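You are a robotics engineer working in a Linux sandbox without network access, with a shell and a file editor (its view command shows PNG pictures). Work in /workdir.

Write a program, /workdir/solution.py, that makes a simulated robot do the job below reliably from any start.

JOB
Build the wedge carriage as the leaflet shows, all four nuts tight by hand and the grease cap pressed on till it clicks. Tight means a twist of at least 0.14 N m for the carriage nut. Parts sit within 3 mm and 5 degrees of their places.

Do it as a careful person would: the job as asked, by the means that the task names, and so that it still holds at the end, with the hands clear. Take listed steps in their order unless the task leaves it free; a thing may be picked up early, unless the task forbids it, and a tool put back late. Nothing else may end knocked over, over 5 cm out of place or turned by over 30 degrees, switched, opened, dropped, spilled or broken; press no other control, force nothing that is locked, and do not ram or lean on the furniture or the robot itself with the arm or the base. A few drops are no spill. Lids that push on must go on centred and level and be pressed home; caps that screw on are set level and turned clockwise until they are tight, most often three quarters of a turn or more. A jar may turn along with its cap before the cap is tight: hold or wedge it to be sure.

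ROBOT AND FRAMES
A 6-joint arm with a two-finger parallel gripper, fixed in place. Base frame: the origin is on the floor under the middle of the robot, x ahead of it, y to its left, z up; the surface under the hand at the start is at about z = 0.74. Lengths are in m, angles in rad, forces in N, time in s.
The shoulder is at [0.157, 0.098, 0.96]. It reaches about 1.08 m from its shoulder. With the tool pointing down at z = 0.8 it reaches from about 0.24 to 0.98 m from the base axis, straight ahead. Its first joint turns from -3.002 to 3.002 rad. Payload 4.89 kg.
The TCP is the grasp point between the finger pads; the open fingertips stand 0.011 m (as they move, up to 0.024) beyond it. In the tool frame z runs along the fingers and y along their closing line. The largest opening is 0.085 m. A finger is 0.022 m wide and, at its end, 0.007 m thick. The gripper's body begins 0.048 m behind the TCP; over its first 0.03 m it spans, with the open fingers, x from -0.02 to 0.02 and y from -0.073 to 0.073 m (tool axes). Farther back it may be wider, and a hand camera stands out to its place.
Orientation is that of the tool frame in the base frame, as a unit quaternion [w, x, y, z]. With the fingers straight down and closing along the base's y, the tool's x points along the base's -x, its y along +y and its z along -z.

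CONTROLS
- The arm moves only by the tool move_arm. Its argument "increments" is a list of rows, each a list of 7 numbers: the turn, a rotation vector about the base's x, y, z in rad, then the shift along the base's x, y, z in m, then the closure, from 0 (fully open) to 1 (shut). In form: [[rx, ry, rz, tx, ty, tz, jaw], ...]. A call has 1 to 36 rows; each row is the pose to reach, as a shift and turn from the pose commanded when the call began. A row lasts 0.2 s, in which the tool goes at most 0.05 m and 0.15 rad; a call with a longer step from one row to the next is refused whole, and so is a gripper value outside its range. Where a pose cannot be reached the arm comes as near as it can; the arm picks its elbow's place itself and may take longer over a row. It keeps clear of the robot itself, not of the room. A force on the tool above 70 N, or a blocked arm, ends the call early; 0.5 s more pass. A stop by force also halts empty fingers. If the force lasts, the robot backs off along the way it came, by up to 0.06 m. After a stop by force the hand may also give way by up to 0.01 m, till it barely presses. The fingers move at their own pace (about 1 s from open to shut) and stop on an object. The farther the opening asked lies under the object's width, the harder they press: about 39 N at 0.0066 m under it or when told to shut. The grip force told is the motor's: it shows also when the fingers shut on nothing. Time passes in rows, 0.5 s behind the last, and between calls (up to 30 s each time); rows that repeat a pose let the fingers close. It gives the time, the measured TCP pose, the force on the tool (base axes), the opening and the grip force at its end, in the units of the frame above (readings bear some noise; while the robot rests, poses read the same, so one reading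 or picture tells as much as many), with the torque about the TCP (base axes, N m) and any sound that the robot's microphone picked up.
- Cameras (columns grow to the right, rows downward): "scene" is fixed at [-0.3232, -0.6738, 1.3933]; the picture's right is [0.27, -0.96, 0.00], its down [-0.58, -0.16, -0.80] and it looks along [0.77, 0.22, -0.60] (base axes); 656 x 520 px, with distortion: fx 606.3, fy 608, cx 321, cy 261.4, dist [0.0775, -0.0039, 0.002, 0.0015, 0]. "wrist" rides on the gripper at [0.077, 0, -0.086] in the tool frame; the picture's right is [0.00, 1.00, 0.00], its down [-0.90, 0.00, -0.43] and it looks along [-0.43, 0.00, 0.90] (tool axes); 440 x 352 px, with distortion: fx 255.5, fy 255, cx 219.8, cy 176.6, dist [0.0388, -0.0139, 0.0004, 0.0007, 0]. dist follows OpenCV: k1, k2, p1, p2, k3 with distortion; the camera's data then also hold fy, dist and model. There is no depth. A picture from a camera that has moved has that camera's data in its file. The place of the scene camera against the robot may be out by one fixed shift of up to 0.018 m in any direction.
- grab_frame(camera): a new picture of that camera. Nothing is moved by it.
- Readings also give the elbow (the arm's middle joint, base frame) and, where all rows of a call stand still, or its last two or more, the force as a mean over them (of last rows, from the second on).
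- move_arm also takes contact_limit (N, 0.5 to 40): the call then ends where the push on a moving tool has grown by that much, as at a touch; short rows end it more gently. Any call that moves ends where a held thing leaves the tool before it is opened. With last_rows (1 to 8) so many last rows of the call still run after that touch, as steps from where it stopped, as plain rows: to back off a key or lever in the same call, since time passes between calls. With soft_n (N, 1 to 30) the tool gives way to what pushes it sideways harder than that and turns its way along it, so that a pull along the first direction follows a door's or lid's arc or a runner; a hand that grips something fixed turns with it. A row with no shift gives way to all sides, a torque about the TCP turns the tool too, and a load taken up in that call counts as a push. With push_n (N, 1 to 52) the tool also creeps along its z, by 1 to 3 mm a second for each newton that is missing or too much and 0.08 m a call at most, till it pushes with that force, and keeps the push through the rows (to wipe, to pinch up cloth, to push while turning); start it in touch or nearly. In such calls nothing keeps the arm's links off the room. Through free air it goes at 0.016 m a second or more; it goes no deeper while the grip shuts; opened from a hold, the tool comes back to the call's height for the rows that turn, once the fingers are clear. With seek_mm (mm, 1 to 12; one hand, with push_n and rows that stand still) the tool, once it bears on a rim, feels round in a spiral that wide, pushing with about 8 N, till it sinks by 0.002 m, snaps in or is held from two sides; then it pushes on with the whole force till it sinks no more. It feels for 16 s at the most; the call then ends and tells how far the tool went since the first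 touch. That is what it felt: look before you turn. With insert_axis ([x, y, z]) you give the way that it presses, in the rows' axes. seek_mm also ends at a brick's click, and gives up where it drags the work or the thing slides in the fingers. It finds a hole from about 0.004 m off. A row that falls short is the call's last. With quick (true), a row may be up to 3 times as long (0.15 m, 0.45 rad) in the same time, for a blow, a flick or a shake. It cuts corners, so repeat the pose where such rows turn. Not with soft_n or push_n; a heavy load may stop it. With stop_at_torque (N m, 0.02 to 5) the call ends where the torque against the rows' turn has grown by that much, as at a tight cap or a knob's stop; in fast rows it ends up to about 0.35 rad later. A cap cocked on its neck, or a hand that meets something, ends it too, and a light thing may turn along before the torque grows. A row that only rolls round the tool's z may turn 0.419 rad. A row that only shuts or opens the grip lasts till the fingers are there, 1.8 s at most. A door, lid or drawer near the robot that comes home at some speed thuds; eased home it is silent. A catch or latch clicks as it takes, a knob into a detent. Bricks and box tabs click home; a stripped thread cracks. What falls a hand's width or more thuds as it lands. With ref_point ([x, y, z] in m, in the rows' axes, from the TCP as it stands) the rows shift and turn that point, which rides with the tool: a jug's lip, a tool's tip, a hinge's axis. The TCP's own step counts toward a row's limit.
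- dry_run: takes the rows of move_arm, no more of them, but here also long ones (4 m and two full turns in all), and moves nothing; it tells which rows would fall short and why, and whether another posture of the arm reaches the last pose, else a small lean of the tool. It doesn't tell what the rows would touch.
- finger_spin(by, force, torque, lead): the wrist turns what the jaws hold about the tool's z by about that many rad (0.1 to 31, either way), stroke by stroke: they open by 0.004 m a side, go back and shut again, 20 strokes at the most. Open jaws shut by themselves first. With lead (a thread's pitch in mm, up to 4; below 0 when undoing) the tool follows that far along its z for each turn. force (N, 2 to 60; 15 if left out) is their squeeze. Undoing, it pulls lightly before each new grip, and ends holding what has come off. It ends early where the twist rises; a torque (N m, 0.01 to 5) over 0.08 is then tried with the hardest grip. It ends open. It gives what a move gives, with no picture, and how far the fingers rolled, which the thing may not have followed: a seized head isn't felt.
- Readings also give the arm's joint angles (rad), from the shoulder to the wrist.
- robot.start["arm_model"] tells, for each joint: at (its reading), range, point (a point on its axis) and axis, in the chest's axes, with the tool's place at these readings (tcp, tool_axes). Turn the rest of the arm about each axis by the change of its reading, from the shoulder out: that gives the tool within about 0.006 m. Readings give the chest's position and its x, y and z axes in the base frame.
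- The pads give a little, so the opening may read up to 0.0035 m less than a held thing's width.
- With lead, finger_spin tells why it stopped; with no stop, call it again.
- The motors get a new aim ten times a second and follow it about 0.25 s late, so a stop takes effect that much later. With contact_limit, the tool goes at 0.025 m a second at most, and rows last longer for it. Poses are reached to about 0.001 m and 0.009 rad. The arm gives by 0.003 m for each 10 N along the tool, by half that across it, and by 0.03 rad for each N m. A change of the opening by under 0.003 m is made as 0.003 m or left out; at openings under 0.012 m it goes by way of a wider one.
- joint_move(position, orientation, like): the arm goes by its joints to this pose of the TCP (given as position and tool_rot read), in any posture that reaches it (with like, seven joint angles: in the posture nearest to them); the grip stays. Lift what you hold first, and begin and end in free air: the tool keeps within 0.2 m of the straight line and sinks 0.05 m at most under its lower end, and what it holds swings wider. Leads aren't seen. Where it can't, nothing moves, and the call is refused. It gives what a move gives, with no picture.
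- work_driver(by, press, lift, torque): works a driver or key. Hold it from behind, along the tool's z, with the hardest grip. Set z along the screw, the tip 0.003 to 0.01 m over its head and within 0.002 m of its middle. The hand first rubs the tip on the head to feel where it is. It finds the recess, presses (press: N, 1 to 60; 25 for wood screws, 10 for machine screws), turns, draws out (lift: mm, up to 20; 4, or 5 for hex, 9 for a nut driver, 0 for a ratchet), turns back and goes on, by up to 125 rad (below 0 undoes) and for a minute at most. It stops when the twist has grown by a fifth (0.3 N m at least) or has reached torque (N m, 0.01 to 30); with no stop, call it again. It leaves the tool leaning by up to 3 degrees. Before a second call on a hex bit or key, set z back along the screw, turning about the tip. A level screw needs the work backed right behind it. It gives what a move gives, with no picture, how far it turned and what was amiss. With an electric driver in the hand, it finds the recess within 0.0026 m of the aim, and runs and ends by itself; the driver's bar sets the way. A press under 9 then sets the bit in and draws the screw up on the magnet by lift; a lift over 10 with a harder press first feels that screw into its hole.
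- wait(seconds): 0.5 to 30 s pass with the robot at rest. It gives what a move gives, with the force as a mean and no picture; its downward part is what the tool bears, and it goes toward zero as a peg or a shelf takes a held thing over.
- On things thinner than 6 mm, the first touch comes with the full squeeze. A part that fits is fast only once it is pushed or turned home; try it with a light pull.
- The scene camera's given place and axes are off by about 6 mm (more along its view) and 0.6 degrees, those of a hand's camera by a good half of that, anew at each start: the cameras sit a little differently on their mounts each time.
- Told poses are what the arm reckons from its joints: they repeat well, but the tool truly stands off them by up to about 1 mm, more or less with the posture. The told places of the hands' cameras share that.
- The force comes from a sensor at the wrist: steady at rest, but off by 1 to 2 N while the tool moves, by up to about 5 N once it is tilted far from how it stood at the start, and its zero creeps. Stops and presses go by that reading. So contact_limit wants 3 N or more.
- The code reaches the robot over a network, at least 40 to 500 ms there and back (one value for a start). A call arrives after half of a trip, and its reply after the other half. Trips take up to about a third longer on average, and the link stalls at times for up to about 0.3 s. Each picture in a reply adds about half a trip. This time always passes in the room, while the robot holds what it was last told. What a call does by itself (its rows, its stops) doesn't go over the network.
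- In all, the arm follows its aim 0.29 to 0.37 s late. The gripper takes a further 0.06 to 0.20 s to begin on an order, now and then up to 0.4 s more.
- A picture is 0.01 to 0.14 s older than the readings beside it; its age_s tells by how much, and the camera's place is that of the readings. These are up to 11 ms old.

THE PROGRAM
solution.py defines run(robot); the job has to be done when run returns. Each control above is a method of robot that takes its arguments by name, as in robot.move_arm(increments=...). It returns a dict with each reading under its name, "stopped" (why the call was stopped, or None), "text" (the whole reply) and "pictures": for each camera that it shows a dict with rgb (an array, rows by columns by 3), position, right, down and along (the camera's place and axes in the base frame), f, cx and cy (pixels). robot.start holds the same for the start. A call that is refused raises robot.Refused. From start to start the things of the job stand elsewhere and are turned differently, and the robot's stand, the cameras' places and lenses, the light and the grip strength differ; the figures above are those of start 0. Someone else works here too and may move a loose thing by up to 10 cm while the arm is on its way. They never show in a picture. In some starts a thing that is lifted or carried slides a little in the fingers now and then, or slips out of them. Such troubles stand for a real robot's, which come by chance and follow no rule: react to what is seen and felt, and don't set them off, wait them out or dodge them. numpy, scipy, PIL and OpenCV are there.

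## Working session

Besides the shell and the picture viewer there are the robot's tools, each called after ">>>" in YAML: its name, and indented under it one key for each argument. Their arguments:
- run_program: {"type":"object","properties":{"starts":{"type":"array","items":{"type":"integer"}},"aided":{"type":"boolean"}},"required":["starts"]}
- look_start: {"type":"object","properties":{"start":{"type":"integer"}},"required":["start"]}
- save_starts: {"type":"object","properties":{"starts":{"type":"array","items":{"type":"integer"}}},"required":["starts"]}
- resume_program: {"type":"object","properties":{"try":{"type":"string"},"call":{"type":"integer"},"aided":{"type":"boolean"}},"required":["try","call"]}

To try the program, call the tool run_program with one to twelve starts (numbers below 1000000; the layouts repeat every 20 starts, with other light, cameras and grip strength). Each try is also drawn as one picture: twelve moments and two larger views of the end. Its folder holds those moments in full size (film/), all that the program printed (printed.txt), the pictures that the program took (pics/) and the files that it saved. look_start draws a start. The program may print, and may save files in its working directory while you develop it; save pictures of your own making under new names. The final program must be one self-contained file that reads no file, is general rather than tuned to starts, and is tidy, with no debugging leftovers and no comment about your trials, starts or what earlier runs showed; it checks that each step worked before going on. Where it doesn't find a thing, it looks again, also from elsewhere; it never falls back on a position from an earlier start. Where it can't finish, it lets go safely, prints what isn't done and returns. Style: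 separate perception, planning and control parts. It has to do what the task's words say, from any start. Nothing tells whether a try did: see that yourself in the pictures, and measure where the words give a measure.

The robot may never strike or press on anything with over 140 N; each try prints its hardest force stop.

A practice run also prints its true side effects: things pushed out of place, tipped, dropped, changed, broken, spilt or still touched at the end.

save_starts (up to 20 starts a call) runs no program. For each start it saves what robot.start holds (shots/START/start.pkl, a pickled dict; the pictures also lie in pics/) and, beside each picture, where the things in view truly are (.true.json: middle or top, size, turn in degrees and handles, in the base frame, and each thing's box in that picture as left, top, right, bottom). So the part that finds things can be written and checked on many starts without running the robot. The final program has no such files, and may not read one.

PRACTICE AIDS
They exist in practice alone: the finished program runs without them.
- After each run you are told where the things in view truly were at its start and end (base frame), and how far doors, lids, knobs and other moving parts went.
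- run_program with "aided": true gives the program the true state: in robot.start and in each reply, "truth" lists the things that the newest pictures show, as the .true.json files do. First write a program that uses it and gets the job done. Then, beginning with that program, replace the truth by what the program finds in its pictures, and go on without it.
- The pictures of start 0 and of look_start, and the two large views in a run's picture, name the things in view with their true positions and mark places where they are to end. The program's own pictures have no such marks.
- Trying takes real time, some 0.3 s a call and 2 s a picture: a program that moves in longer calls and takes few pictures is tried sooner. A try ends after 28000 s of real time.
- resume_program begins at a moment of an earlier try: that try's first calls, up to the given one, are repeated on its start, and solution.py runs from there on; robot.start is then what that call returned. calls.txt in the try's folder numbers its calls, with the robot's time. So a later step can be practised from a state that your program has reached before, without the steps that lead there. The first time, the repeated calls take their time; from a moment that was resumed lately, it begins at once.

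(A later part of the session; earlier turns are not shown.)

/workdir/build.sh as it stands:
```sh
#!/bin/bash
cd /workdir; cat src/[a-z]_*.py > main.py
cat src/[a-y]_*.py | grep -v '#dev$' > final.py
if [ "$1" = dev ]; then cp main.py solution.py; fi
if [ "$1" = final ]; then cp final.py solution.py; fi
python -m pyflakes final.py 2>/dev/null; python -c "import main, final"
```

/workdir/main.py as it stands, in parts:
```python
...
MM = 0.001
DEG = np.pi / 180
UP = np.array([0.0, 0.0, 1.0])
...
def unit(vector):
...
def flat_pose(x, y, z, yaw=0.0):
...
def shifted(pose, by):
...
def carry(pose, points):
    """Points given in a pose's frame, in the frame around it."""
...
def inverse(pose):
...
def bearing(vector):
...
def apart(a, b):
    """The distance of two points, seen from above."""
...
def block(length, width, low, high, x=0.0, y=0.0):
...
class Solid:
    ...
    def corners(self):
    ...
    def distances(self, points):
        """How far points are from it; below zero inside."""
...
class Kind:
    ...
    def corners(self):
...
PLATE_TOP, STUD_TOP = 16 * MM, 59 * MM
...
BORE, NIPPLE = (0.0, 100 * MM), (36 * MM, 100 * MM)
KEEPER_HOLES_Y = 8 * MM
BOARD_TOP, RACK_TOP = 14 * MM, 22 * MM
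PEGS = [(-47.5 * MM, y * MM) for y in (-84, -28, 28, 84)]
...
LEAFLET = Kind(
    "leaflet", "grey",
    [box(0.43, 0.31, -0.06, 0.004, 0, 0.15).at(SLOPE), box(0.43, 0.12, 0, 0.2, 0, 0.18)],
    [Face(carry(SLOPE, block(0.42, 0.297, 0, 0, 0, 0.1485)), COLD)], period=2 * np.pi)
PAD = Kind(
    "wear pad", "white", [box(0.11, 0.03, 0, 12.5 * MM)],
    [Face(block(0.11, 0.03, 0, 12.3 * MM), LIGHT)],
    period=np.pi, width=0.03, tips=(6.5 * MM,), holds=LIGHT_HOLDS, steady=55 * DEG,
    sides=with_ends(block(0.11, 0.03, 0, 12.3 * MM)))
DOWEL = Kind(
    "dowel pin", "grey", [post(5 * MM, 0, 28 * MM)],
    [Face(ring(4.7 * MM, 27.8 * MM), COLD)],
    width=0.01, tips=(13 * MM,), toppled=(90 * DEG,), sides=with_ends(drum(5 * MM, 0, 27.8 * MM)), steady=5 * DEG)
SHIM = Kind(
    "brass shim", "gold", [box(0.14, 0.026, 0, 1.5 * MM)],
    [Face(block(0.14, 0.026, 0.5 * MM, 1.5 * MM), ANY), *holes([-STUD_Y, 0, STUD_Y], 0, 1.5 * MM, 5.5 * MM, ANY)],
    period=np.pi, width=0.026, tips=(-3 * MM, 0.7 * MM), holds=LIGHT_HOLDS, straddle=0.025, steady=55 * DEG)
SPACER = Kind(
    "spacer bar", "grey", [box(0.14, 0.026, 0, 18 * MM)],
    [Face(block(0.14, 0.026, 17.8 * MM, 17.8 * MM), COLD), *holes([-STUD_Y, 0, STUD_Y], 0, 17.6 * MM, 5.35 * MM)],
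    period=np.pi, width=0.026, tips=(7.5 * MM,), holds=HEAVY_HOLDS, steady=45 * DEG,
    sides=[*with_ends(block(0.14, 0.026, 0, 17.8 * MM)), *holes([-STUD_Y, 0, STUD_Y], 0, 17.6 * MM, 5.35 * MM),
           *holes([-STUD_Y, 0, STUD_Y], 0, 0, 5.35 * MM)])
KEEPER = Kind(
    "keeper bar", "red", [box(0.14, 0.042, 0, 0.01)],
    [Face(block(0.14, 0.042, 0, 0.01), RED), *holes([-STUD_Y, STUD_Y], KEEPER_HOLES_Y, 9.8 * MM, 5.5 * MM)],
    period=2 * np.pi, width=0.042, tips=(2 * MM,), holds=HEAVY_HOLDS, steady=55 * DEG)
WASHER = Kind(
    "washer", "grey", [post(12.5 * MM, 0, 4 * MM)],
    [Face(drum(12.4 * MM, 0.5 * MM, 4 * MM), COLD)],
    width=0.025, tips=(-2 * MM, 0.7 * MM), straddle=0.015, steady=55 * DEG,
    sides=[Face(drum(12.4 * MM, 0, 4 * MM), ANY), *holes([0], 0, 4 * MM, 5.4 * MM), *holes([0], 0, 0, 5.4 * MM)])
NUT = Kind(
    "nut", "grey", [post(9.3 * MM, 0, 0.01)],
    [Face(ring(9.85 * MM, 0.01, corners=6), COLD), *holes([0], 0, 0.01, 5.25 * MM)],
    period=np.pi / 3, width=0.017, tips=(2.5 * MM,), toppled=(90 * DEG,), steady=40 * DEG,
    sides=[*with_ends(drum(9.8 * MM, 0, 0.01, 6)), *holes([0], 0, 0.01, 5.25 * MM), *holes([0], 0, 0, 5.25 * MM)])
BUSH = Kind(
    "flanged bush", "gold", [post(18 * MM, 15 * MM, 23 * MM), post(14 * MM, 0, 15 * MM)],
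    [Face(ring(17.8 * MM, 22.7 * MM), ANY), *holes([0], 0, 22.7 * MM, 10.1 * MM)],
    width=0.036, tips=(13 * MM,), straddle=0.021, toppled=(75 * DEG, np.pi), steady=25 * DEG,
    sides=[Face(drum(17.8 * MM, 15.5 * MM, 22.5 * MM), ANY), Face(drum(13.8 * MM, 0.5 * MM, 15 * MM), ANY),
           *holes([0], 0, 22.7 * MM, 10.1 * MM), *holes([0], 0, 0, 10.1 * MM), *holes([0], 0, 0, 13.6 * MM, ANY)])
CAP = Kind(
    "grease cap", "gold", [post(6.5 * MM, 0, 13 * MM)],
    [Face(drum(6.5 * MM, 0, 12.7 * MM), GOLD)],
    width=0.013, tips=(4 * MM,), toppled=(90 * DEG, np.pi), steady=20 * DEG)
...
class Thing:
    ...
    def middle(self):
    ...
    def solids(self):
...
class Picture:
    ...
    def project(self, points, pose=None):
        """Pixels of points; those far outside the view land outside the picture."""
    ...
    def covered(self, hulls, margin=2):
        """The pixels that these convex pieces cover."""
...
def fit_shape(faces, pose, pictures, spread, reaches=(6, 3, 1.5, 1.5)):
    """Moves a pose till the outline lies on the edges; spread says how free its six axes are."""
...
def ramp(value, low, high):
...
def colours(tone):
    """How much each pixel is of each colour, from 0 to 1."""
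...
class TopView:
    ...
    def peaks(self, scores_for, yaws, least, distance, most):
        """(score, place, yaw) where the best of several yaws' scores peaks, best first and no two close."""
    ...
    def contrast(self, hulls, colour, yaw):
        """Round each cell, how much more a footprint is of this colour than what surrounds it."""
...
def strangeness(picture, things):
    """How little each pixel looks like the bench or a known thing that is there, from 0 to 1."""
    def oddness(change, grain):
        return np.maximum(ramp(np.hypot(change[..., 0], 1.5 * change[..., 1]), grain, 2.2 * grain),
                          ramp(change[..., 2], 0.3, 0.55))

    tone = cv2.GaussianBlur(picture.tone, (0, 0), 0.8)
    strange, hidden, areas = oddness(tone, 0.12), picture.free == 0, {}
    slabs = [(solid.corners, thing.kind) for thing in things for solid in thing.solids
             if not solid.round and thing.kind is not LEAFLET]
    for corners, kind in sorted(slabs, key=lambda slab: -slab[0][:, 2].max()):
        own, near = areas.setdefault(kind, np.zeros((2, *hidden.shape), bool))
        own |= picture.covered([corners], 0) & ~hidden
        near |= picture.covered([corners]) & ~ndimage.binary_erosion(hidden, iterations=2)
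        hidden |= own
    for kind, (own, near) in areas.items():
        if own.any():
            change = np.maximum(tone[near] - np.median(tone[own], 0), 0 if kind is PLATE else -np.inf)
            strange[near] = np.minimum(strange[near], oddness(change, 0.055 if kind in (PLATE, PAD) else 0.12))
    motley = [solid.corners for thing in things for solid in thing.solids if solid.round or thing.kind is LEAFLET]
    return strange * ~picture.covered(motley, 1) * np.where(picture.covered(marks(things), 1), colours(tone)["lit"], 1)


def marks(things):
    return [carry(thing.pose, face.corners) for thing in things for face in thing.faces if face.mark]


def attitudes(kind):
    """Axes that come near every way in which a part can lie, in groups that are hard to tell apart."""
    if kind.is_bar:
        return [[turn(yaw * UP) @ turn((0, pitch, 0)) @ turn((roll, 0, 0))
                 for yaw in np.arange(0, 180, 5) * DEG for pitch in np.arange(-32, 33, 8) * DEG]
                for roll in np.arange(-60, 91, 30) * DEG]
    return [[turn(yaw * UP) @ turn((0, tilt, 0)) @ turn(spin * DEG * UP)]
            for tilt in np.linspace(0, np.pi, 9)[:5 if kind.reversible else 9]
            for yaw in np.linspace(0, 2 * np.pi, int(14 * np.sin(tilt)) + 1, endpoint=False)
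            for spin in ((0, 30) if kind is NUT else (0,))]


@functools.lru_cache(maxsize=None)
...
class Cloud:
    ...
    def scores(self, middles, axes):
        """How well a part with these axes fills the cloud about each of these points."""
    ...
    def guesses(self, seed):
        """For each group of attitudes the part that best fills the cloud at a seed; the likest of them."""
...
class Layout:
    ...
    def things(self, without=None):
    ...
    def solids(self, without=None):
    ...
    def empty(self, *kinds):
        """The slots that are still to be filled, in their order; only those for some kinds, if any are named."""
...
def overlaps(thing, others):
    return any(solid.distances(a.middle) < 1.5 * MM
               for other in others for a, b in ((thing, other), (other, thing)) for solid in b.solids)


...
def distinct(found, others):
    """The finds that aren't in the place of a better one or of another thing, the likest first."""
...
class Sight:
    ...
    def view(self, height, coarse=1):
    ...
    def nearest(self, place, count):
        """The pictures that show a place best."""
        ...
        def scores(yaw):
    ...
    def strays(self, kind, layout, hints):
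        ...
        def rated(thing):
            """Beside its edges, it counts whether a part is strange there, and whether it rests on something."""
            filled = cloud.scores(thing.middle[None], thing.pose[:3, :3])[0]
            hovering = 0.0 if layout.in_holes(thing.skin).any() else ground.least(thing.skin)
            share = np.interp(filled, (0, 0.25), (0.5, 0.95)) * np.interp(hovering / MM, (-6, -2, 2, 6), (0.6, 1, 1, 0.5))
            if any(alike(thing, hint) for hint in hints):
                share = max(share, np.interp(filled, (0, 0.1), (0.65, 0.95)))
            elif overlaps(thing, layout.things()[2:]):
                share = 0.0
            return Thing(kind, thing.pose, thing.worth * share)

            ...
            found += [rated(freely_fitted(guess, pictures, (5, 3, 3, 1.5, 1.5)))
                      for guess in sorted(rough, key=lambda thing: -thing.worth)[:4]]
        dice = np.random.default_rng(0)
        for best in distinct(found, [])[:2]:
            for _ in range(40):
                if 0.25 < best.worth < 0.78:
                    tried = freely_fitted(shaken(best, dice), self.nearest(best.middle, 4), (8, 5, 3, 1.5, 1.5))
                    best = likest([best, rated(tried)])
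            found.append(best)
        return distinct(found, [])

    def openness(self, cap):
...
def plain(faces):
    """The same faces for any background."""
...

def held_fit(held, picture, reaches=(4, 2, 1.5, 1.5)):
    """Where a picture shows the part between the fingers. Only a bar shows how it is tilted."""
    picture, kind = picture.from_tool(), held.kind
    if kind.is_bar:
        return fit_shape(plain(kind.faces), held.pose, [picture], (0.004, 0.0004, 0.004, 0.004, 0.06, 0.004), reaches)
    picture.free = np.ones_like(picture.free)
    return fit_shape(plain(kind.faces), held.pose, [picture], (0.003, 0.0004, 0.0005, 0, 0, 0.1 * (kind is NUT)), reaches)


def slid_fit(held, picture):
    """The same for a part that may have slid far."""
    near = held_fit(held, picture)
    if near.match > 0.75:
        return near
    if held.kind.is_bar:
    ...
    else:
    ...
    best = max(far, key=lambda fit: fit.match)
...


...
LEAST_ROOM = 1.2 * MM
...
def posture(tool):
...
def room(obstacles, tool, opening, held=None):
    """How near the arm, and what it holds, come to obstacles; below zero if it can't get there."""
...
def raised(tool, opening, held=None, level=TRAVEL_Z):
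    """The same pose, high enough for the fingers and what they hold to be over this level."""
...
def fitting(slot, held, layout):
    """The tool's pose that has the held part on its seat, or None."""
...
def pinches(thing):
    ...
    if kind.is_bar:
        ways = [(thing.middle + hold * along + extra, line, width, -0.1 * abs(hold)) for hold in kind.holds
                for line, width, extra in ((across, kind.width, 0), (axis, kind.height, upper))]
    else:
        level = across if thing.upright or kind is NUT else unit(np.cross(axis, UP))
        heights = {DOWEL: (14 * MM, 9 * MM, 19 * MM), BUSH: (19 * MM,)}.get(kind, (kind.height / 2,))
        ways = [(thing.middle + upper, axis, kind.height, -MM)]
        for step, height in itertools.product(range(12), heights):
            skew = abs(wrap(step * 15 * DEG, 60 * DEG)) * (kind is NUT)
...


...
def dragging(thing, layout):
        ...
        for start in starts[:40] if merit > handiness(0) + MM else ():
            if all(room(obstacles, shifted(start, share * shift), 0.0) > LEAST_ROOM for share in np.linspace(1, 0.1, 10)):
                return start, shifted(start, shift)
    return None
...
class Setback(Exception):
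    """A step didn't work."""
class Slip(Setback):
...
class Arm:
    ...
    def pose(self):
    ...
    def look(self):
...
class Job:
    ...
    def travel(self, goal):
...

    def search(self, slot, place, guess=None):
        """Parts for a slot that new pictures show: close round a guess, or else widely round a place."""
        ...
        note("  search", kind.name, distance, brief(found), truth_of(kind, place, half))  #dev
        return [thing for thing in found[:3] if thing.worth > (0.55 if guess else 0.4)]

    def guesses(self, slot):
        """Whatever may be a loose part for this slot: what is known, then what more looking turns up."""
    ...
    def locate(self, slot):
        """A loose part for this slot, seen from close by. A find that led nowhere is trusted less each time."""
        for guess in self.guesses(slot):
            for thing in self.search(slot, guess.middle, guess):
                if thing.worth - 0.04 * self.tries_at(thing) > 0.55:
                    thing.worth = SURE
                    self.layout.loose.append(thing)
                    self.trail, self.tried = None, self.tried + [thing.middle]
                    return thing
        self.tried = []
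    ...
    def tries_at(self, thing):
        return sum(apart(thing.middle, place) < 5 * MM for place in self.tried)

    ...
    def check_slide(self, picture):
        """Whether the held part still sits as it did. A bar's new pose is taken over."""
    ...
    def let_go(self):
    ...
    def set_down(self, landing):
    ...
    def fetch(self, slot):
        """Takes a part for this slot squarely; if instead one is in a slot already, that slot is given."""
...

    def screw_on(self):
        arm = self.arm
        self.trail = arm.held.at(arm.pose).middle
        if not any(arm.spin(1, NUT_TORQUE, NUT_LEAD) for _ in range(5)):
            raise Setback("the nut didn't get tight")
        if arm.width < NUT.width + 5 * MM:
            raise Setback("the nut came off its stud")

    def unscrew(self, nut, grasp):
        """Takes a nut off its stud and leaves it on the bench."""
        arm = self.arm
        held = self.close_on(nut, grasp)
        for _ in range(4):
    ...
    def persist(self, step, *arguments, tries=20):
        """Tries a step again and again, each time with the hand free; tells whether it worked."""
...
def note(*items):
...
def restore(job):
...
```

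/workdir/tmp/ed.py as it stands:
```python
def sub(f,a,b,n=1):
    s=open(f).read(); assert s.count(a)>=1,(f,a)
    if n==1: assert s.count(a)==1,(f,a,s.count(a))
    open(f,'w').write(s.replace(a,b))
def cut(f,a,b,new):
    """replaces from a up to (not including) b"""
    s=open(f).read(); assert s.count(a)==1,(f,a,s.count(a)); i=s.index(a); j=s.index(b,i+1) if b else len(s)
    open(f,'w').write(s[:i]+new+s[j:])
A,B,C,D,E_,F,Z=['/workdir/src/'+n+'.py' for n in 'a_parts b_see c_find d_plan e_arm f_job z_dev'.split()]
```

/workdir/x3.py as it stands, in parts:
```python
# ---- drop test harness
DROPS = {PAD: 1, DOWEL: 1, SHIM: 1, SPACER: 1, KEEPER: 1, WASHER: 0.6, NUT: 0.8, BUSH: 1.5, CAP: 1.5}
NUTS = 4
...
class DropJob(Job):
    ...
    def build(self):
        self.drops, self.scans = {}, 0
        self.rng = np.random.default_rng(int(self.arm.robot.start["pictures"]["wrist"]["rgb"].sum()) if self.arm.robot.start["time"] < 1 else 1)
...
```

```bash
cd /workdir; rm -rf src_v3; cp -r src src_v3; cd tmp; cat > e1.py <<'E'
from ed import *
sub(A,'''KEEPER_HOLES_Y = 8 * MM
''','''PLATE_LABEL = block(0.066, 0, 0, PLATE_TOP, 0, -0.075)
KEEPER_HOLES_Y = 8 * MM
''')
sub(B,'''    motley = [solid.corners for thing in things for solid in thing.solids if solid.round or thing.kind is LEAFLET]
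    return strange * ~picture.covered(motley, 1) * np.where(picture.covered(marks(things), 1), colours(tone)["lit"], 1)


def marks(things):
    return [carry(thing.pose, face.corners) for thing in things for face in thing.faces if face.mark]
''','''    motley = [solid.corners for thing in things for solid in thing.solids if solid.round or thing.kind is LEAFLET]
    if carry(inverse(things[0].pose), picture.place)[1] < PLATE_LABEL[0, 1]:
        motley.append(carry(things[0].pose, PLATE_LABEL))
    strange *= ~picture.covered(motley, 1) * np.where(picture.covered(marks(things), 1), colours(tone)["lit"], 1)
    return np.maximum(strange, unevenness(picture, things))


def unevenness(picture, things):
    """The same for the plate's smooth top, on which steel shows by its edges alone."""
    plate = things[0]
    others = [solid.corners for solid in plate.solids[2:] + [solid for thing in things[1:] for solid in thing.solids]]
    top = picture.covered([solid.corners[4:] for solid in plate.solids[:2]], 0) & (picture.free > 0)
    bare = ndimage.binary_erosion(top & ~picture.covered(others + marks(things), 0), iterations=3)
    edges = ramp(abs(ndimage.gaussian_laplace(picture.tone[..., 2], 1.0)), 0.008, 0.02) * bare
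    return ramp(cv2.GaussianBlur(edges, (0, 0), 2.5), 0.08, 0.3) * bare


def marks(things):
    return [carry(thing.pose, face.corners) for thing in things for face in thing.faces if face.mark]
''')
sub(D,"level = across if thing.upright or kind is NUT else unit(np.cross(axis, UP))","level = across if abs(axis[2]) > 0.998 or kind is NUT else unit(np.cross(axis, UP))")
sub(C,'''            found.append(best)
        return distinct(found, [])
''','''            found.append(settled(best, ground, self.nearest(best.middle, 4)))
        return distinct(found[::-1], [])
''')
sub(C,'''def held_fit(held''','''def settled(thing, ground, pictures):
    """A part that lies nearly flat, laid flat on what is under it."""
    flat = Thing(thing.kind, flat_pose(*thing.middle - thing.kind.height / 2 * UP, bearing(thing.pose[:, 0])))
    drop = ground.drop(flat.skin)
    if thing.tilt > 5 * DEG or abs(thing.pose[2, 0]) > 1.2 * DEG or abs(drop) > 3 * MM:
        return thing
    fit = fit_shape(plain(flat.faces), shifted(flat.pose, -drop * UP), pictures, (0.002, 0.002, 0, 0, 0, 0.05), (3, 1.5))
    return Thing(thing.kind, fit.pose, thing.worth)


def held_fit(held''')
E
python e1.py; cd ..; ./build.sh; cd tmp; python - <<'E'
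import os; os.chdir('/workdir'); os.system('python tmp/s1.py 024_start326:242 024_start326:266 024_start322:252 024_start333:444 024_start328:186 024_start324:114')
E
```

```text
(no output)
```

View /workdir/tmp/a.png

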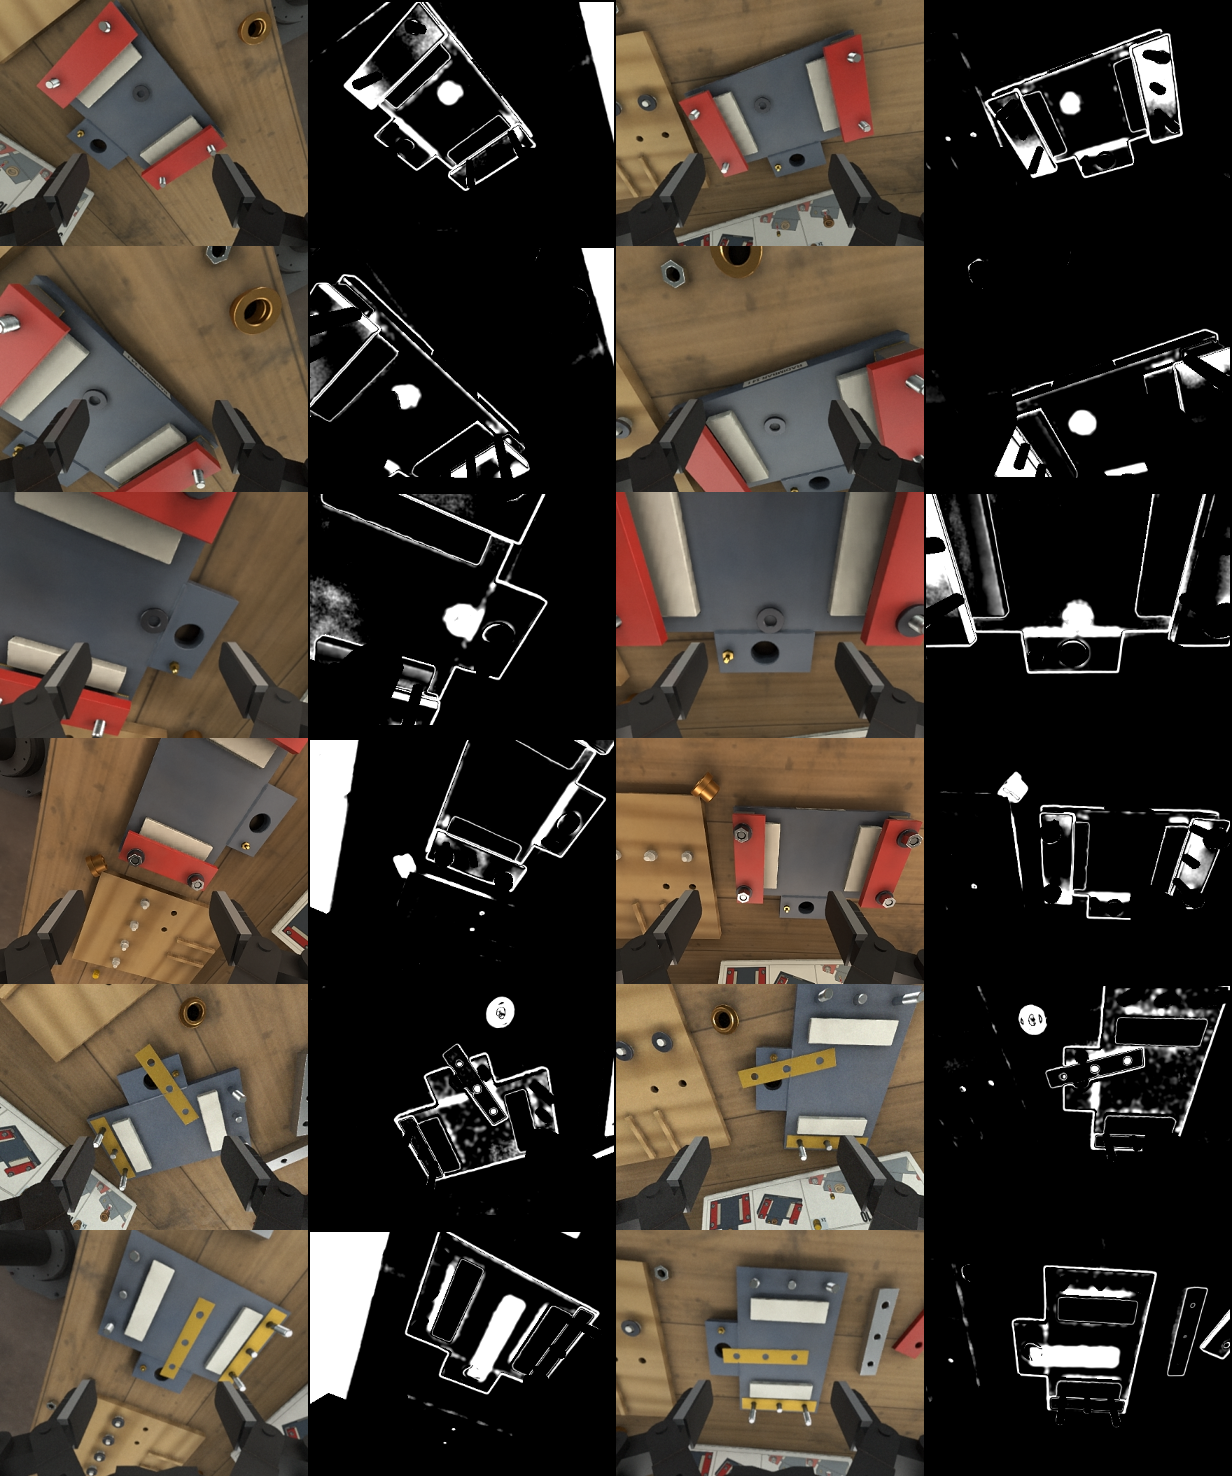

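```bash
cd /workdir/tmp; cat > e2.py <<'E'
from ed import *
cut(B,"    top = picture.covered([solid.corners[4:]","\n\ndef marks(things):",'''    top, boss = (picture.covered([solid.corners[4:]], 0) for solid in plate.solids[:2])
    clear = ~picture.covered(others + marks(things), 0) & (picture.free > 0)
    bare = ndimage.binary_erosion(top & clear, iterations=3) | ndimage.binary_erosion(boss & ~top & clear, iterations=4)
    edges = abs(ndimage.gaussian_laplace(picture.tone[..., 2], 1.0))
    grain = max(4 * np.median(np.r_[edges[bare], 0]), 0.008)
    return ramp(cv2.GaussianBlur(ramp(edges, grain, 2.5 * grain) * bare, (0, 0), 2.5), 0.08, 0.3) * bare
''')
E
python e2.py; cd ..; ./build.sh; python tmp/mk.py '024*' '023*' '022*' '021*' | tail -1; (time python tmp/ev.py) 2>&1 | tail -40
```

```text
39 305:109 el pin 0.06 z0.761@90 w0.67 e3.5 dt-2 other0.22
68 305:404 nut 0.19 z0.804@0 w0.62 e1.1 dt8 other0.71
78 306:69 ar pad 0.19 z0.753@7 w0.57 e6.9 dt-7 other0.62
96 306:186 er bar 0.19 z0.777@78 w0.00 e99.0 dt99 other0.55
108 309:81 el pin 0.19 z0.745@90 w0.73 e6.6 dt-22 other0.61
5 of 156 mean w 0.838 mean other 0.329 time 6.3

real	8m11.903s
user	16m1.015s
sys	0m3.594sTraceback (most recent call last):
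  File "/workdir/tmp/mk.py", line 7, in <module>
    for line in open(d+'/notes.txt'):
                ~~~~^^^^^^^^^^^^^^^^
FileNotFoundError: [Errno 2] No such file or directory: 'runs/022_start305/notes.txt'
```

```bash
cd /workdir; cp tmp/cases.pkl tmp/cases_old.pkl; python tmp/mk.py '024*' | tail -1; (time python tmp/ev.py) 2>&1 | tail -40
```

```text
251
Still running in the background as job /tmp/bash_jobs.1000/ba86c74b5c49 (pid 7396).
```

```bash
cat /tmp/bash_jobs.1000/ba86c74b5c49/stdout | tail -40
```

```text
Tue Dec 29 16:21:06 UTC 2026
251
10 322:104 el pin 0.06 z0.745@90 w0.59 e0.7 dt-0 other0.37
27 322:211 washer 0.19 z0.787@0 w0.39 e7.5 dt80 other0.64
28 322:226 washer 0.06 z0.787@0 w0.00 e0.6 dt0 other0.43
109 326:143 s shim 0.08 z0.764@11 w0.49 e10.8 dt-0 other0.28
4 of 251 mean w 0.858 mean other 0.338 time 5.3

real	11m14.643s
user	22m4.232s
sys	0m5.260s
```

```bash
cd /workdir/tmp; cat > e3.py <<'E'
from ed import *
sub(C,'''    return any(solid.distances(a.middle) < 1.5 * MM
''','''    return any(solid.distances(a.middle) < 1.5 * MM * (a.kind is b.kind)
''')
sub(C,'''            found.append(settled(best, ground, self.nearest(best.middle, 4)))
        return distinct(found[::-1], [])
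''','''            found.append(best)
        return distinct(found, [])
''')
sub(C,'''            filled = cloud.scores(thing.middle[None], thing.pose[:3, :3])[0]
''','''            thing = settled(thing, ground, self.nearest(thing.middle, 4))
            filled = cloud.scores(thing.middle[None], thing.pose[:3, :3])[0]
''')
cut(C,"    flat = Thing(thing.kind, flat_pose(","\n\ndef held_fit",'''    flat = Thing(thing.kind, flat_pose(*thing.middle - thing.kind.height / 2 * UP, bearing(thing.pose[:, 0])))
    drop = ground.drop(flat.skin) if thing.tilt < 5 * DEG and abs(thing.pose[2, 0]) < 1.2 * DEG else np.inf
    if abs(drop) > 3 * MM:
        return thing
    fit = fit_shape(plain(flat.faces), shifted(flat.pose, -drop * UP), pictures, (0.002, 0.002, 0, 0, 0, 0.05), (3, 1.5))
    return Thing(thing.kind, fit.pose, thing.worth)
''')
E
python e3.py; cd ..; ./build.sh; python tmp/ev.py 10 27 28 109; python tmp/vw.py 10 27 28 109
```

```text
10 322:104 el pin 0.06 z0.745@90 w0.59 e0.7 dt-0 other0.37
27 322:211 washer 0.19 z0.787@0 w0.94 e0.5 dt0 other0.64
28 322:226 washer 0.06 z0.787@0 w0.88 e0.5 dt0 other0.43
109 326:143 s shim 0.08 z0.764@11 w0.70 e0.9 dt-0 other0.28
1 of 4 mean w 0.779 mean other 0.431 time 6.4
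```

View /workdir/tmp/a.png

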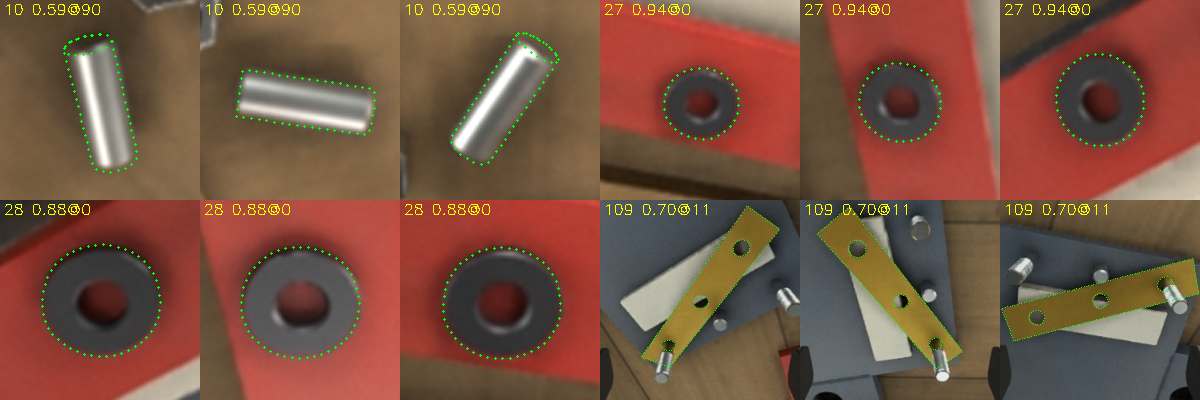

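```bash
cd /workdir/tmp; cat > e4.py <<'E'
from ed import *
sub(F,"        return [thing for thing in found[:3] if thing.worth > (0.55 if guess else 0.4)]","        return [thing for thing in found[:3] if thing.worth > 0.4]")
sub(F,'''        """A loose part for this slot, seen from close by. A find that led nowhere is trusted less each time."""
        for guess in self.guesses(slot):
            for thing in self.search(slot, guess.middle, guess):
                if thing.worth - 0.04 * self.tries_at(thing) > 0.55:
''','''        """A loose part for this slot, seen from close by.

        A find that led nowhere is trusted less each time; the longer the search, the fainter a likeness will do.
        """
        for count, guess in enumerate(self.guesses(slot)):
            for thing in self.search(slot, guess.middle, guess):
                if thing.worth - 0.04 * self.tries_at(thing) > max(0.55 - 0.012 * count, 0.45):
''')
sub(F,"return sum(apart(thing.middle, place) < 5 * MM for place in self.tried)","return sum(apart(thing.middle, place) < 0.01 for place in self.tried)")
E
python e4.py; cd ..; cat > x6.py <<'E'


class SkimJob(Job):
    def trial(self, slot, k):
        arm, layout = self.arm, self.layout
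        self.fetch(slot)
        goal = raised(shifted(fitting(slot, arm.held, layout), 0.05 * UP), arm.opening, arm.held)
        self.travel(goal)
        self.check_slide(arm.look())
        note("CARRIED", k, arm.width)
        place = layout.plate.pose @ flat_pose(self.rng.uniform(-0.012, 0.012), self.rng.uniform(-0.02, 0.0), PLATE_TOP + 4 * MM, np.pi / 2 + self.rng.uniform(-0.15, 0.15))
        tools = [place @ flat_pose(0, 0, 0, a) @ inverse(arm.held.pose) for a in (0, np.pi)]
        tool = min(tools, key=lambda t: abs(posture(t).roll))
        self.set_down(tool)
        self.tried, layout.shunned = [], []


def run(robot):
    job = SkimJob(robot)
    restore(job)
    job.rng = np.random.default_rng(0)
    slot = job.layout.empty()[0]
    for k in range(12):
        job.persist(job.trial, slot, k, tries=1)
E
./build.sh; cat main.py x6.py > solution.py; python res.py runs/024_start324 5; cat res.py
```

```text
712.8 ['334', '712.8', 's', 'move_arm']
import sys,pickle
d,n=sys.argv[1].rstrip('/'),sys.argv[2]
t=pickle.load(open(f'{d}/state{n}.pkl','rb'))['time']
calls=[l.split() for l in open(f'{d}/calls.txt')]
c=min(calls,key=lambda c:abs(float(c[1])-t)+(0.3 if c[3]=='grab_frame' else 0))
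open('/workdir/resume.txt','w').write(d); print(t,c)
```

>>> resume_program:
  try: "024_start324"
  call: 334
  aided: true

```text
start 324: the program ran to its end; ended at 1389 s after 281 calls; force stops 0; side effects: none; picture: runs/025_start324/film.png
truly, at the start (base frame, m): carriage plate middle [0.47, -0.363, 0.769], turned 136.0 degrees; wear pad middle [0.704, -0.242, 0.746], turned 148.0 degrees; dowel pin middle [0.33, -0.421, 0.754], turned -132.0 degrees; brass shim middle [0.32, -0.624, 0.763], turned -45.0 degrees; spacer bar middle [0.558, -0.217, 0.749], turned -129.0 degrees; keeper bar middle [0.591, -0.132, 0.745], turned 25.0 degrees; thick washer middle [0.303, -0.489, 0.764], turned -135.0 degrees; thick washer middle [0.264, -0.528, 0.764], turned -135.0 degrees; wear pad middle [0.826, -0.317, 0.746], turned 42.0 degrees; dowel pin middle [0.306, -0.373, 0.754], turned -48.0 degrees; brass shim middle [0.358, -0.663, 0.763], turned -45.0 degrees; spacer bar middle [0.741, -0.034, 0.749], turned -173.0 degrees; keeper bar middle [0.839, -0.166, 0.745], turned 93.0 degrees; thick washer middle [0.224, -0.568, 0.764], turned -135.0 degrees; thick washer middle [0.184, -0.607, 0.764], turned -135.0 degrees; flanged bush middle [0.407, -0.733, 0.751], turned 107.0 degrees
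truly, at the end (base frame, m): carriage plate middle [0.47, -0.363, 0.769], turned 136.0 degrees; wear pad middle [0.436, -0.295, 0.757], turned 136.0 degrees; dowel pin middle [0.41, -0.27, 0.758], turned -100.0 degrees; brass shim middle [0.565, -0.42, 0.757], turned -44.0 degrees; spacer bar middle [0.558, -0.217, 0.749], turned -129.0 degrees; keeper bar middle [0.591, -0.132, 0.745], turned 25.0 degrees; wear pad middle [0.539, -0.395, 0.757], turned 136.0 degrees; dowel pin middle [0.565, -0.42, 0.758], turned 35.0 degrees; brass shim middle [0.493, -0.333, 0.757], turned -50.0 degrees; spacer bar middle [0.741, -0.034, 0.749], turned -173.0 degrees; keeper bar middle [0.839, -0.166, 0.745], turned 93.0 degrees; thick washer middle [0.184, -0.607, 0.764], turned -135.0 degrees; flanged bush middle [0.407, -0.733, 0.751], turned 107.0 degrees; carriage nut middle [0.284, -0.397, 0.745], turned -140.0 degrees; carriage nut middle [0.062, -0.6, 0.745], turned -16.0 degrees; grease cap middle [0.178, -0.681, 0.746], turned 119.0 degrees
the brass shim has slipped out of the fingers
the brass shim has slipped out of the fingers
```

```bash
cd /workdir; grep -E "reached|closed|CARRIED|SETBACK|left the tool|search" runs/025_start324/notes.txt | sed -E 's/ +/ /g; s/ skims True//; s/move [0-9]+ \{\} stopped in//; s/; the comm.*//; s/ TRUE.*//; s/search brass shim//; s/(\)) .*/\1/' | cut -c1-100 | awk '/0.08 /{printf "\n"} {printf "%s | ", $0}' | sed -E 's/\[[0-9]+s p[0-9]+\]//2g' | cut -c1-250
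```

```text
[726s p3]  0.08 0.93@0(0.3577,-0.6623,0.7628) |  reached [ 0.2 -0.1 -0.5 2.9 3.4 -0.2] [ 0.7 -0.5 0.3] skims False opening 0.04 |  closed 0.0261 of 0.026 |  CARRIED 0 0.0261 | 
[772s p8]  0.08 0.95@0(0.4949,-0.3313,0.7569) |  reached [ 0.3 -0.5 -1.9 0. 3.1 2.4] [ 0.2 -0.7 2. ] opening 0.04 |  closed 0.0257 of 0.026 |  CARRIED 1 0.0257 | 
[822s p13]  0.08 0.94@0(0.4980,-0.3502,0.7569) |  reached [ 0. 0.2 -2. 4.8 -0.7 1.3] [ 0.8 -1. 2. ] opening 0.04 |  closed 0.0257 of 0.026 |  CARRIED 2 0.0257 | 
[876s p18]  0.08 0.95@0(0.4890,-0.3391,0.7569) |  reached [ 0.1 -0.2 -1.9 -3.1 3.9 0.8] [ 0.3 -1.6 2.1] opening 0.04 |  closed 0.0257 of 0.026 |  CARRIED 3 0.0257 | 
[929s p23]  0.08 0.94@0(0.4814,-0.3353,0.7569) |  reached [-0.1 0.1 -1.9 -0.2 0.2 -1.5] [ 0.4 -1.5 2. ] opening 0.04 |  closed 0.0257 of 0.026 |  CARRIED 4 0.0257 | 
[981s p28]  0.08 0.94@0(0.4941,-0.3251,0.7569) |  reached [-0. 0.4 -2.2 1.9 0.9 -0.6] [ 0.1 -0.7 4.5] opening 0.04 |  closed 0.0257 of 0.026 |  CARRIED 5 0.0257 | 
[1035s p33]  0.08 0.94@0(0.4944,-0.3482,0.7569) |  reached [-0. -0. -1.8 -1. 3.9 3.2] [-0.4 -1.1 3.9] opening 0.04 |  closed 0.0257 of 0.026 |  CARRIED 6 0.0257 |   row 9: the held thing left the tool |  SETBACK the brass shim has slipped out of the 
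[1096s p41]  0.08 0.93@11(0.4194,-0.2961,0.7697) |  reached [ 0.7 0.1 0.4 1. 1.9 -0.2] [ 0.7 -1.3 -0.3] skims False opening 0.04 |  closed 0.0261 of 0.026 | 
[1143s p44]  0.08 0.95@0(0.7269,-0.2960,0.7408) |  reached [-0. 0.1 -1.3 -1.9 -1.6 -4.3] [ 1.3 -0.9 0.3] opening 0.04 |  closed 0.0257 of 0.026 |  CARRIED 7 0.0257 | 
[1190s p49]  0.08 0.95@0(0.4979,-0.3467,0.7569) |  reached [ 0.1 -0.1 -2.1 -2.4 1.1 -0.2] [-0.1 -1.5 4.9] opening 0.04 |  closed 0.0257 of 0.026 |   row 4: the held thing left the tool |  SETBACK the brass shim has slipped out of the fingers  |   0.1
[1248s p56]  0.08 0.95@0(0.4946,-0.3434,0.7569) |  reached [ 0.1 0.1 -1.9 1.8 1.2 -3.1] [ 0.2 -0.7 2.6] opening 0.04 |  closed 0.0257 of 0.026 |  CARRIED 9 0.0257 | 
[1297s p61]  0.08 0.95@0(0.4931,-0.3341,0.7569) |  reached [-0.2 -0.7 -1.9 -0.5 1. 1. ] [ 0.6 -1.4 2.6] opening 0.04 |  closed 0.0257 of 0.026 |  CARRIED 10 0.0257 | 
[1348s p66]  0.08 0.95@0(0.4834,-0.3320,0.7569) |  reached [ 0.2 -0.4 -2.2 0.7 0.8 -1.9] [-0.2 -0.5 4.2] opening 0.04 |  closed 0.0257 of 0.026 |  CARRIED 11 0.0257 | 
```

```bash
cd /workdir; ./build.sh; python -m pyflakes final.py; awk 'length>120{print FILENAME": "FNR": "length}' final.py; wc -l final.py; python - <<'E'
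import ast,re,collections
s=open('final.py').read(); t=ast.parse(s)
names=collections.Counter(re.findall(r'[A-Za-z_]\w*',re.sub(r'""".*?"""','',s,flags=re.S)))
defs=set()
for n in ast.walk(t):
    if isinstance(n,(ast.FunctionDef,ast.ClassDef)): defs.add(n.name)
    if isinstance(n,ast.Name) and isinstance(n.ctx,ast.Store): defs.add(n.id)
    if isinstance(n,ast.arg): defs.add(n.arg)
    if isinstance(n,ast.Attribute) and isinstance(n.ctx,ast.Store): defs.add(n.attr)
print([d for d in defs if names[d]<2])
for f in ast.walk(t):
    if isinstance(f,ast.FunctionDef):
        st={n.id for n in ast.walk(f) if isinstance(n,ast.Name) and isinstance(n.ctx,ast.Store)}|{a.arg for a in f.args.args}
        ld={n.id for n in ast.walk(f) if isinstance(n,ast.Name) and isinstance(n.ctx,ast.Load)}
        u=st-ld-{'_','self'}
        if u: print(f.name,u)
E
awk 'length>120' final.py
```

```text
final.py: 843: 121
final.py: 1020: 124
final.py: 1051: 122
final.py: 1086: 127
final.py: 1136: 126
final.py: 1158: 121
final.py: 1168: 122
final.py: 1554: 134
final.py: 1627: 122
2196 final.py
['run']
        density = ndimage.uniform_filter(self.values, core) - ndimage.uniform_filter(self.values, (core, around, around))
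                peaks = view.peaks(lambda yaw: view.contrast(hulls, kind.colour, yaw) * allowed, yaws, 0.15, kind.width, 16)
            share = np.interp(filled, (0, 0.25), (0.5, 0.95)) * np.interp(hovering / MM, (-6, -2, 2, 6), (0.6, 1, 1, 0.5))
            steps = np.array([-5, -1, 1, 5])[:, None] * across + np.linspace(-1, 1, 5)[:, None, None] * np.cross(sight, across)
    return Thing(guess.kind, fit_shape(bores, guess.pose, pictures, (0.006, 0.006, 0.006, tilt, tilt, tilt), (14, 7, 3)).pose)
    fit = fit_shape(plain(flat.faces), shifted(flat.pose, -drop * UP), pictures, (0.002, 0.002, 0, 0, 0, 0.05), (3, 1.5))
    return fit_shape(plain(kind.faces), held.pose, [picture], (0.003, 0.0004, 0.0005, 0, 0, 0.1 * (kind is NUT)), reaches)
    upper = unit(across * across[2] if kind.is_bar else UP - axis[2] * axis) * max(kind.width / 2 - (5 if kind.is_bar else 8) * MM, 0)
            if all(room(obstacles, shifted(start, share * shift), 0.0) > LEAST_ROOM for share in np.linspace(1, 0.1, 10)):
python3.13: No module named pyflakes
```

```bash
cd /workdir/tmp; cat > e5.py <<'E'
from ed import *
sub(B,'''        density = ndimage.uniform_filter(self.values, core) - ndimage.uniform_filter(self.values, (core, around, around))
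''','''        density = np.subtract(*(ndimage.uniform_filter(self.values, size) for size in (core, (core, around, around))))
''')
sub(C,'''                peaks = view.peaks(lambda yaw: view.contrast(hulls, kind.colour, yaw) * allowed, yaws, 0.15, kind.width, 16)
''','''                peaks = view.peaks(lambda yaw: view.contrast(hulls, kind.colour, yaw) * allowed,
                                   yaws, 0.15, kind.width, 16)
''')
sub(C,'''            share = np.interp(filled, (0, 0.25), (0.5, 0.95)) * np.interp(hovering / MM, (-6, -2, 2, 6), (0.6, 1, 1, 0.5))
''','''            share = np.interp(filled, (0, 0.25), (0.5, 0.95))
            share *= np.interp(hovering / MM, (-6, -2, 2, 6), (0.6, 1, 1, 0.5))
''')
sub(C,'''            steps = np.array([-5, -1, 1, 5])[:, None] * across + np.linspace(-1, 1, 5)[:, None, None] * np.cross(sight, across)
            pixels = picture.project(cap.pose[:3, 3] + steps * MM)
''','''            lines = np.linspace(-1, 1, 5)[:, None, None] * np.cross(sight, across)
            pixels = picture.project(cap.pose[:3, 3] + (lines + np.outer((-5, -1, 1, 5), across)) * MM)
''')
sub(C,'''    return Thing(guess.kind, fit_shape(bores, guess.pose, pictures, (0.006, 0.006, 0.006, tilt, tilt, tilt), (14, 7, 3)).pose)
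''','''    fit = fit_shape(bores, guess.pose, pictures, (0.006, 0.006, 0.006, tilt, tilt, tilt), (14, 7, 3))
    return Thing(guess.kind, fit.pose)
''')
sub(C,'''    fit = fit_shape(plain(flat.faces), shifted(flat.pose, -drop * UP), pictures, (0.002, 0.002, 0, 0, 0, 0.05), (3, 1.5))
''','''    start = shifted(flat.pose, -drop * UP)
    fit = fit_shape(plain(flat.faces), start, pictures, (0.002, 0.002, 0, 0, 0, 0.05), (3, 1.5))
''')
cut(C,'''    if kind.is_bar:
        return fit_shape(plain(kind.faces), held.pose, [picture], (0.004''',"\n\ndef slid_fit",'''    spread = (0.004, 0.0004, 0.004, 0.004, 0.06, 0.004)
    if not kind.is_bar:
        picture.free = np.ones_like(picture.free)
        spread = (0.003, 0.0004, 0.0005, 0, 0, 0.1 * (kind is NUT))
    return fit_shape(plain(kind.faces), held.pose, [picture], spread, reaches)
''')
cut(D,"    upper = unit(across * across[2]","        ways = [(thing.middle + hold * along",'''    if kind.is_bar:
        upper = unit(across * across[2]) * (kind.width / 2 - 5 * MM)
''')
sub(D,'''        ways = [(thing.middle + upper, axis, kind.height, -MM)]
''','''        upper = unit(UP - axis[2] * axis) * max(kind.width / 2 - 8 * MM, 0)
        ways = [(thing.middle + upper, axis, kind.height, -MM)]
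''')
sub(D,'''            if all(room(obstacles, shifted(start, share * shift), 0.0) > LEAST_ROOM for share in np.linspace(1, 0.1, 10)):
''','''            way = (shifted(start, share * shift) for share in np.linspace(1, 0.1, 10))
            if all(room(obstacles, tool, 0.0) > LEAST_ROOM for tool in way):
''')
E
python e5.py; cd ..; ./build.sh; awk 'length>120' final.py; python - <<'E'
s=open('x3.py').read()
s=s.replace('''    def search(self, slot, place, guess=None):''','''    def screw_on(self):
        self.screws += 1
        if self.screws == 2:
            self.let_go()
            note("SPOIL nut left loose")
            raise Slip(Thing(NUT, self.layout.plate.pose @ self.layout.empty()[0].pose))
        super().screw_on()
        if self.screws == 4 and self.rng.random() < 0.5:
            note("SPOIL nut called not tight")
            raise Setback("spoilt")

    def search(self, slot, place, guess=None):''')
s=s.replace("self.drops, self.scans = {}, 0","self.drops, self.scans, self.screws = {}, 0, 0")
s=s.replace("DROPS = {PAD: 1, DOWEL: 1, SHIM: 1, SPACER: 1, KEEPER: 1, WASHER: 0.6, NUT: 0.8, BUSH: 1.5, CAP: 1.5}","DROPS = {PAD: 0.7, DOWEL: 0.8, SHIM: 1.2, SPACER: 0.8, KEEPER: 0.7, WASHER: 0.8, NUT: 0.6, BUSH: 1.3, CAP: 1.3}")
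open('x3.py','w').write(s)
E
cat main.py x3.py > solution.py; python -c "import solution"; python tmp/ev.py 10 27 28 109 5 50 150 200 250
```

```text
5 322:74 ar pad 0.08 z0.746@0 w0.97 e0.9 dt0 other0.41
10 322:104 el pin 0.06 z0.745@90 w0.59 e0.7 dt-0 other0.37
27 322:211 washer 0.19 z0.787@0 w0.94 e0.5 dt0 other0.64
28 322:226 washer 0.06 z0.787@0 w0.88 e0.5 dt0 other0.43
50 323:103 el pin 0.06 z0.754@0 w0.92 e0.3 dt0 other0.16
109 326:143 s shim 0.08 z0.764@11 w0.70 e0.9 dt-0 other0.28
150 328:135 s shim 0.08 z0.757@0 w0.95 e0.4 dt0 other0.63
200 333:219 s shim 0.08 z0.763@0 w0.97 e0.5 dt0 other0.32
250 334:335 d bush 0.06 z0.751@0 w0.80 e1.1 dt0 other0.00
1 of 9 mean w 0.858 mean other 0.361 time 5.7
```

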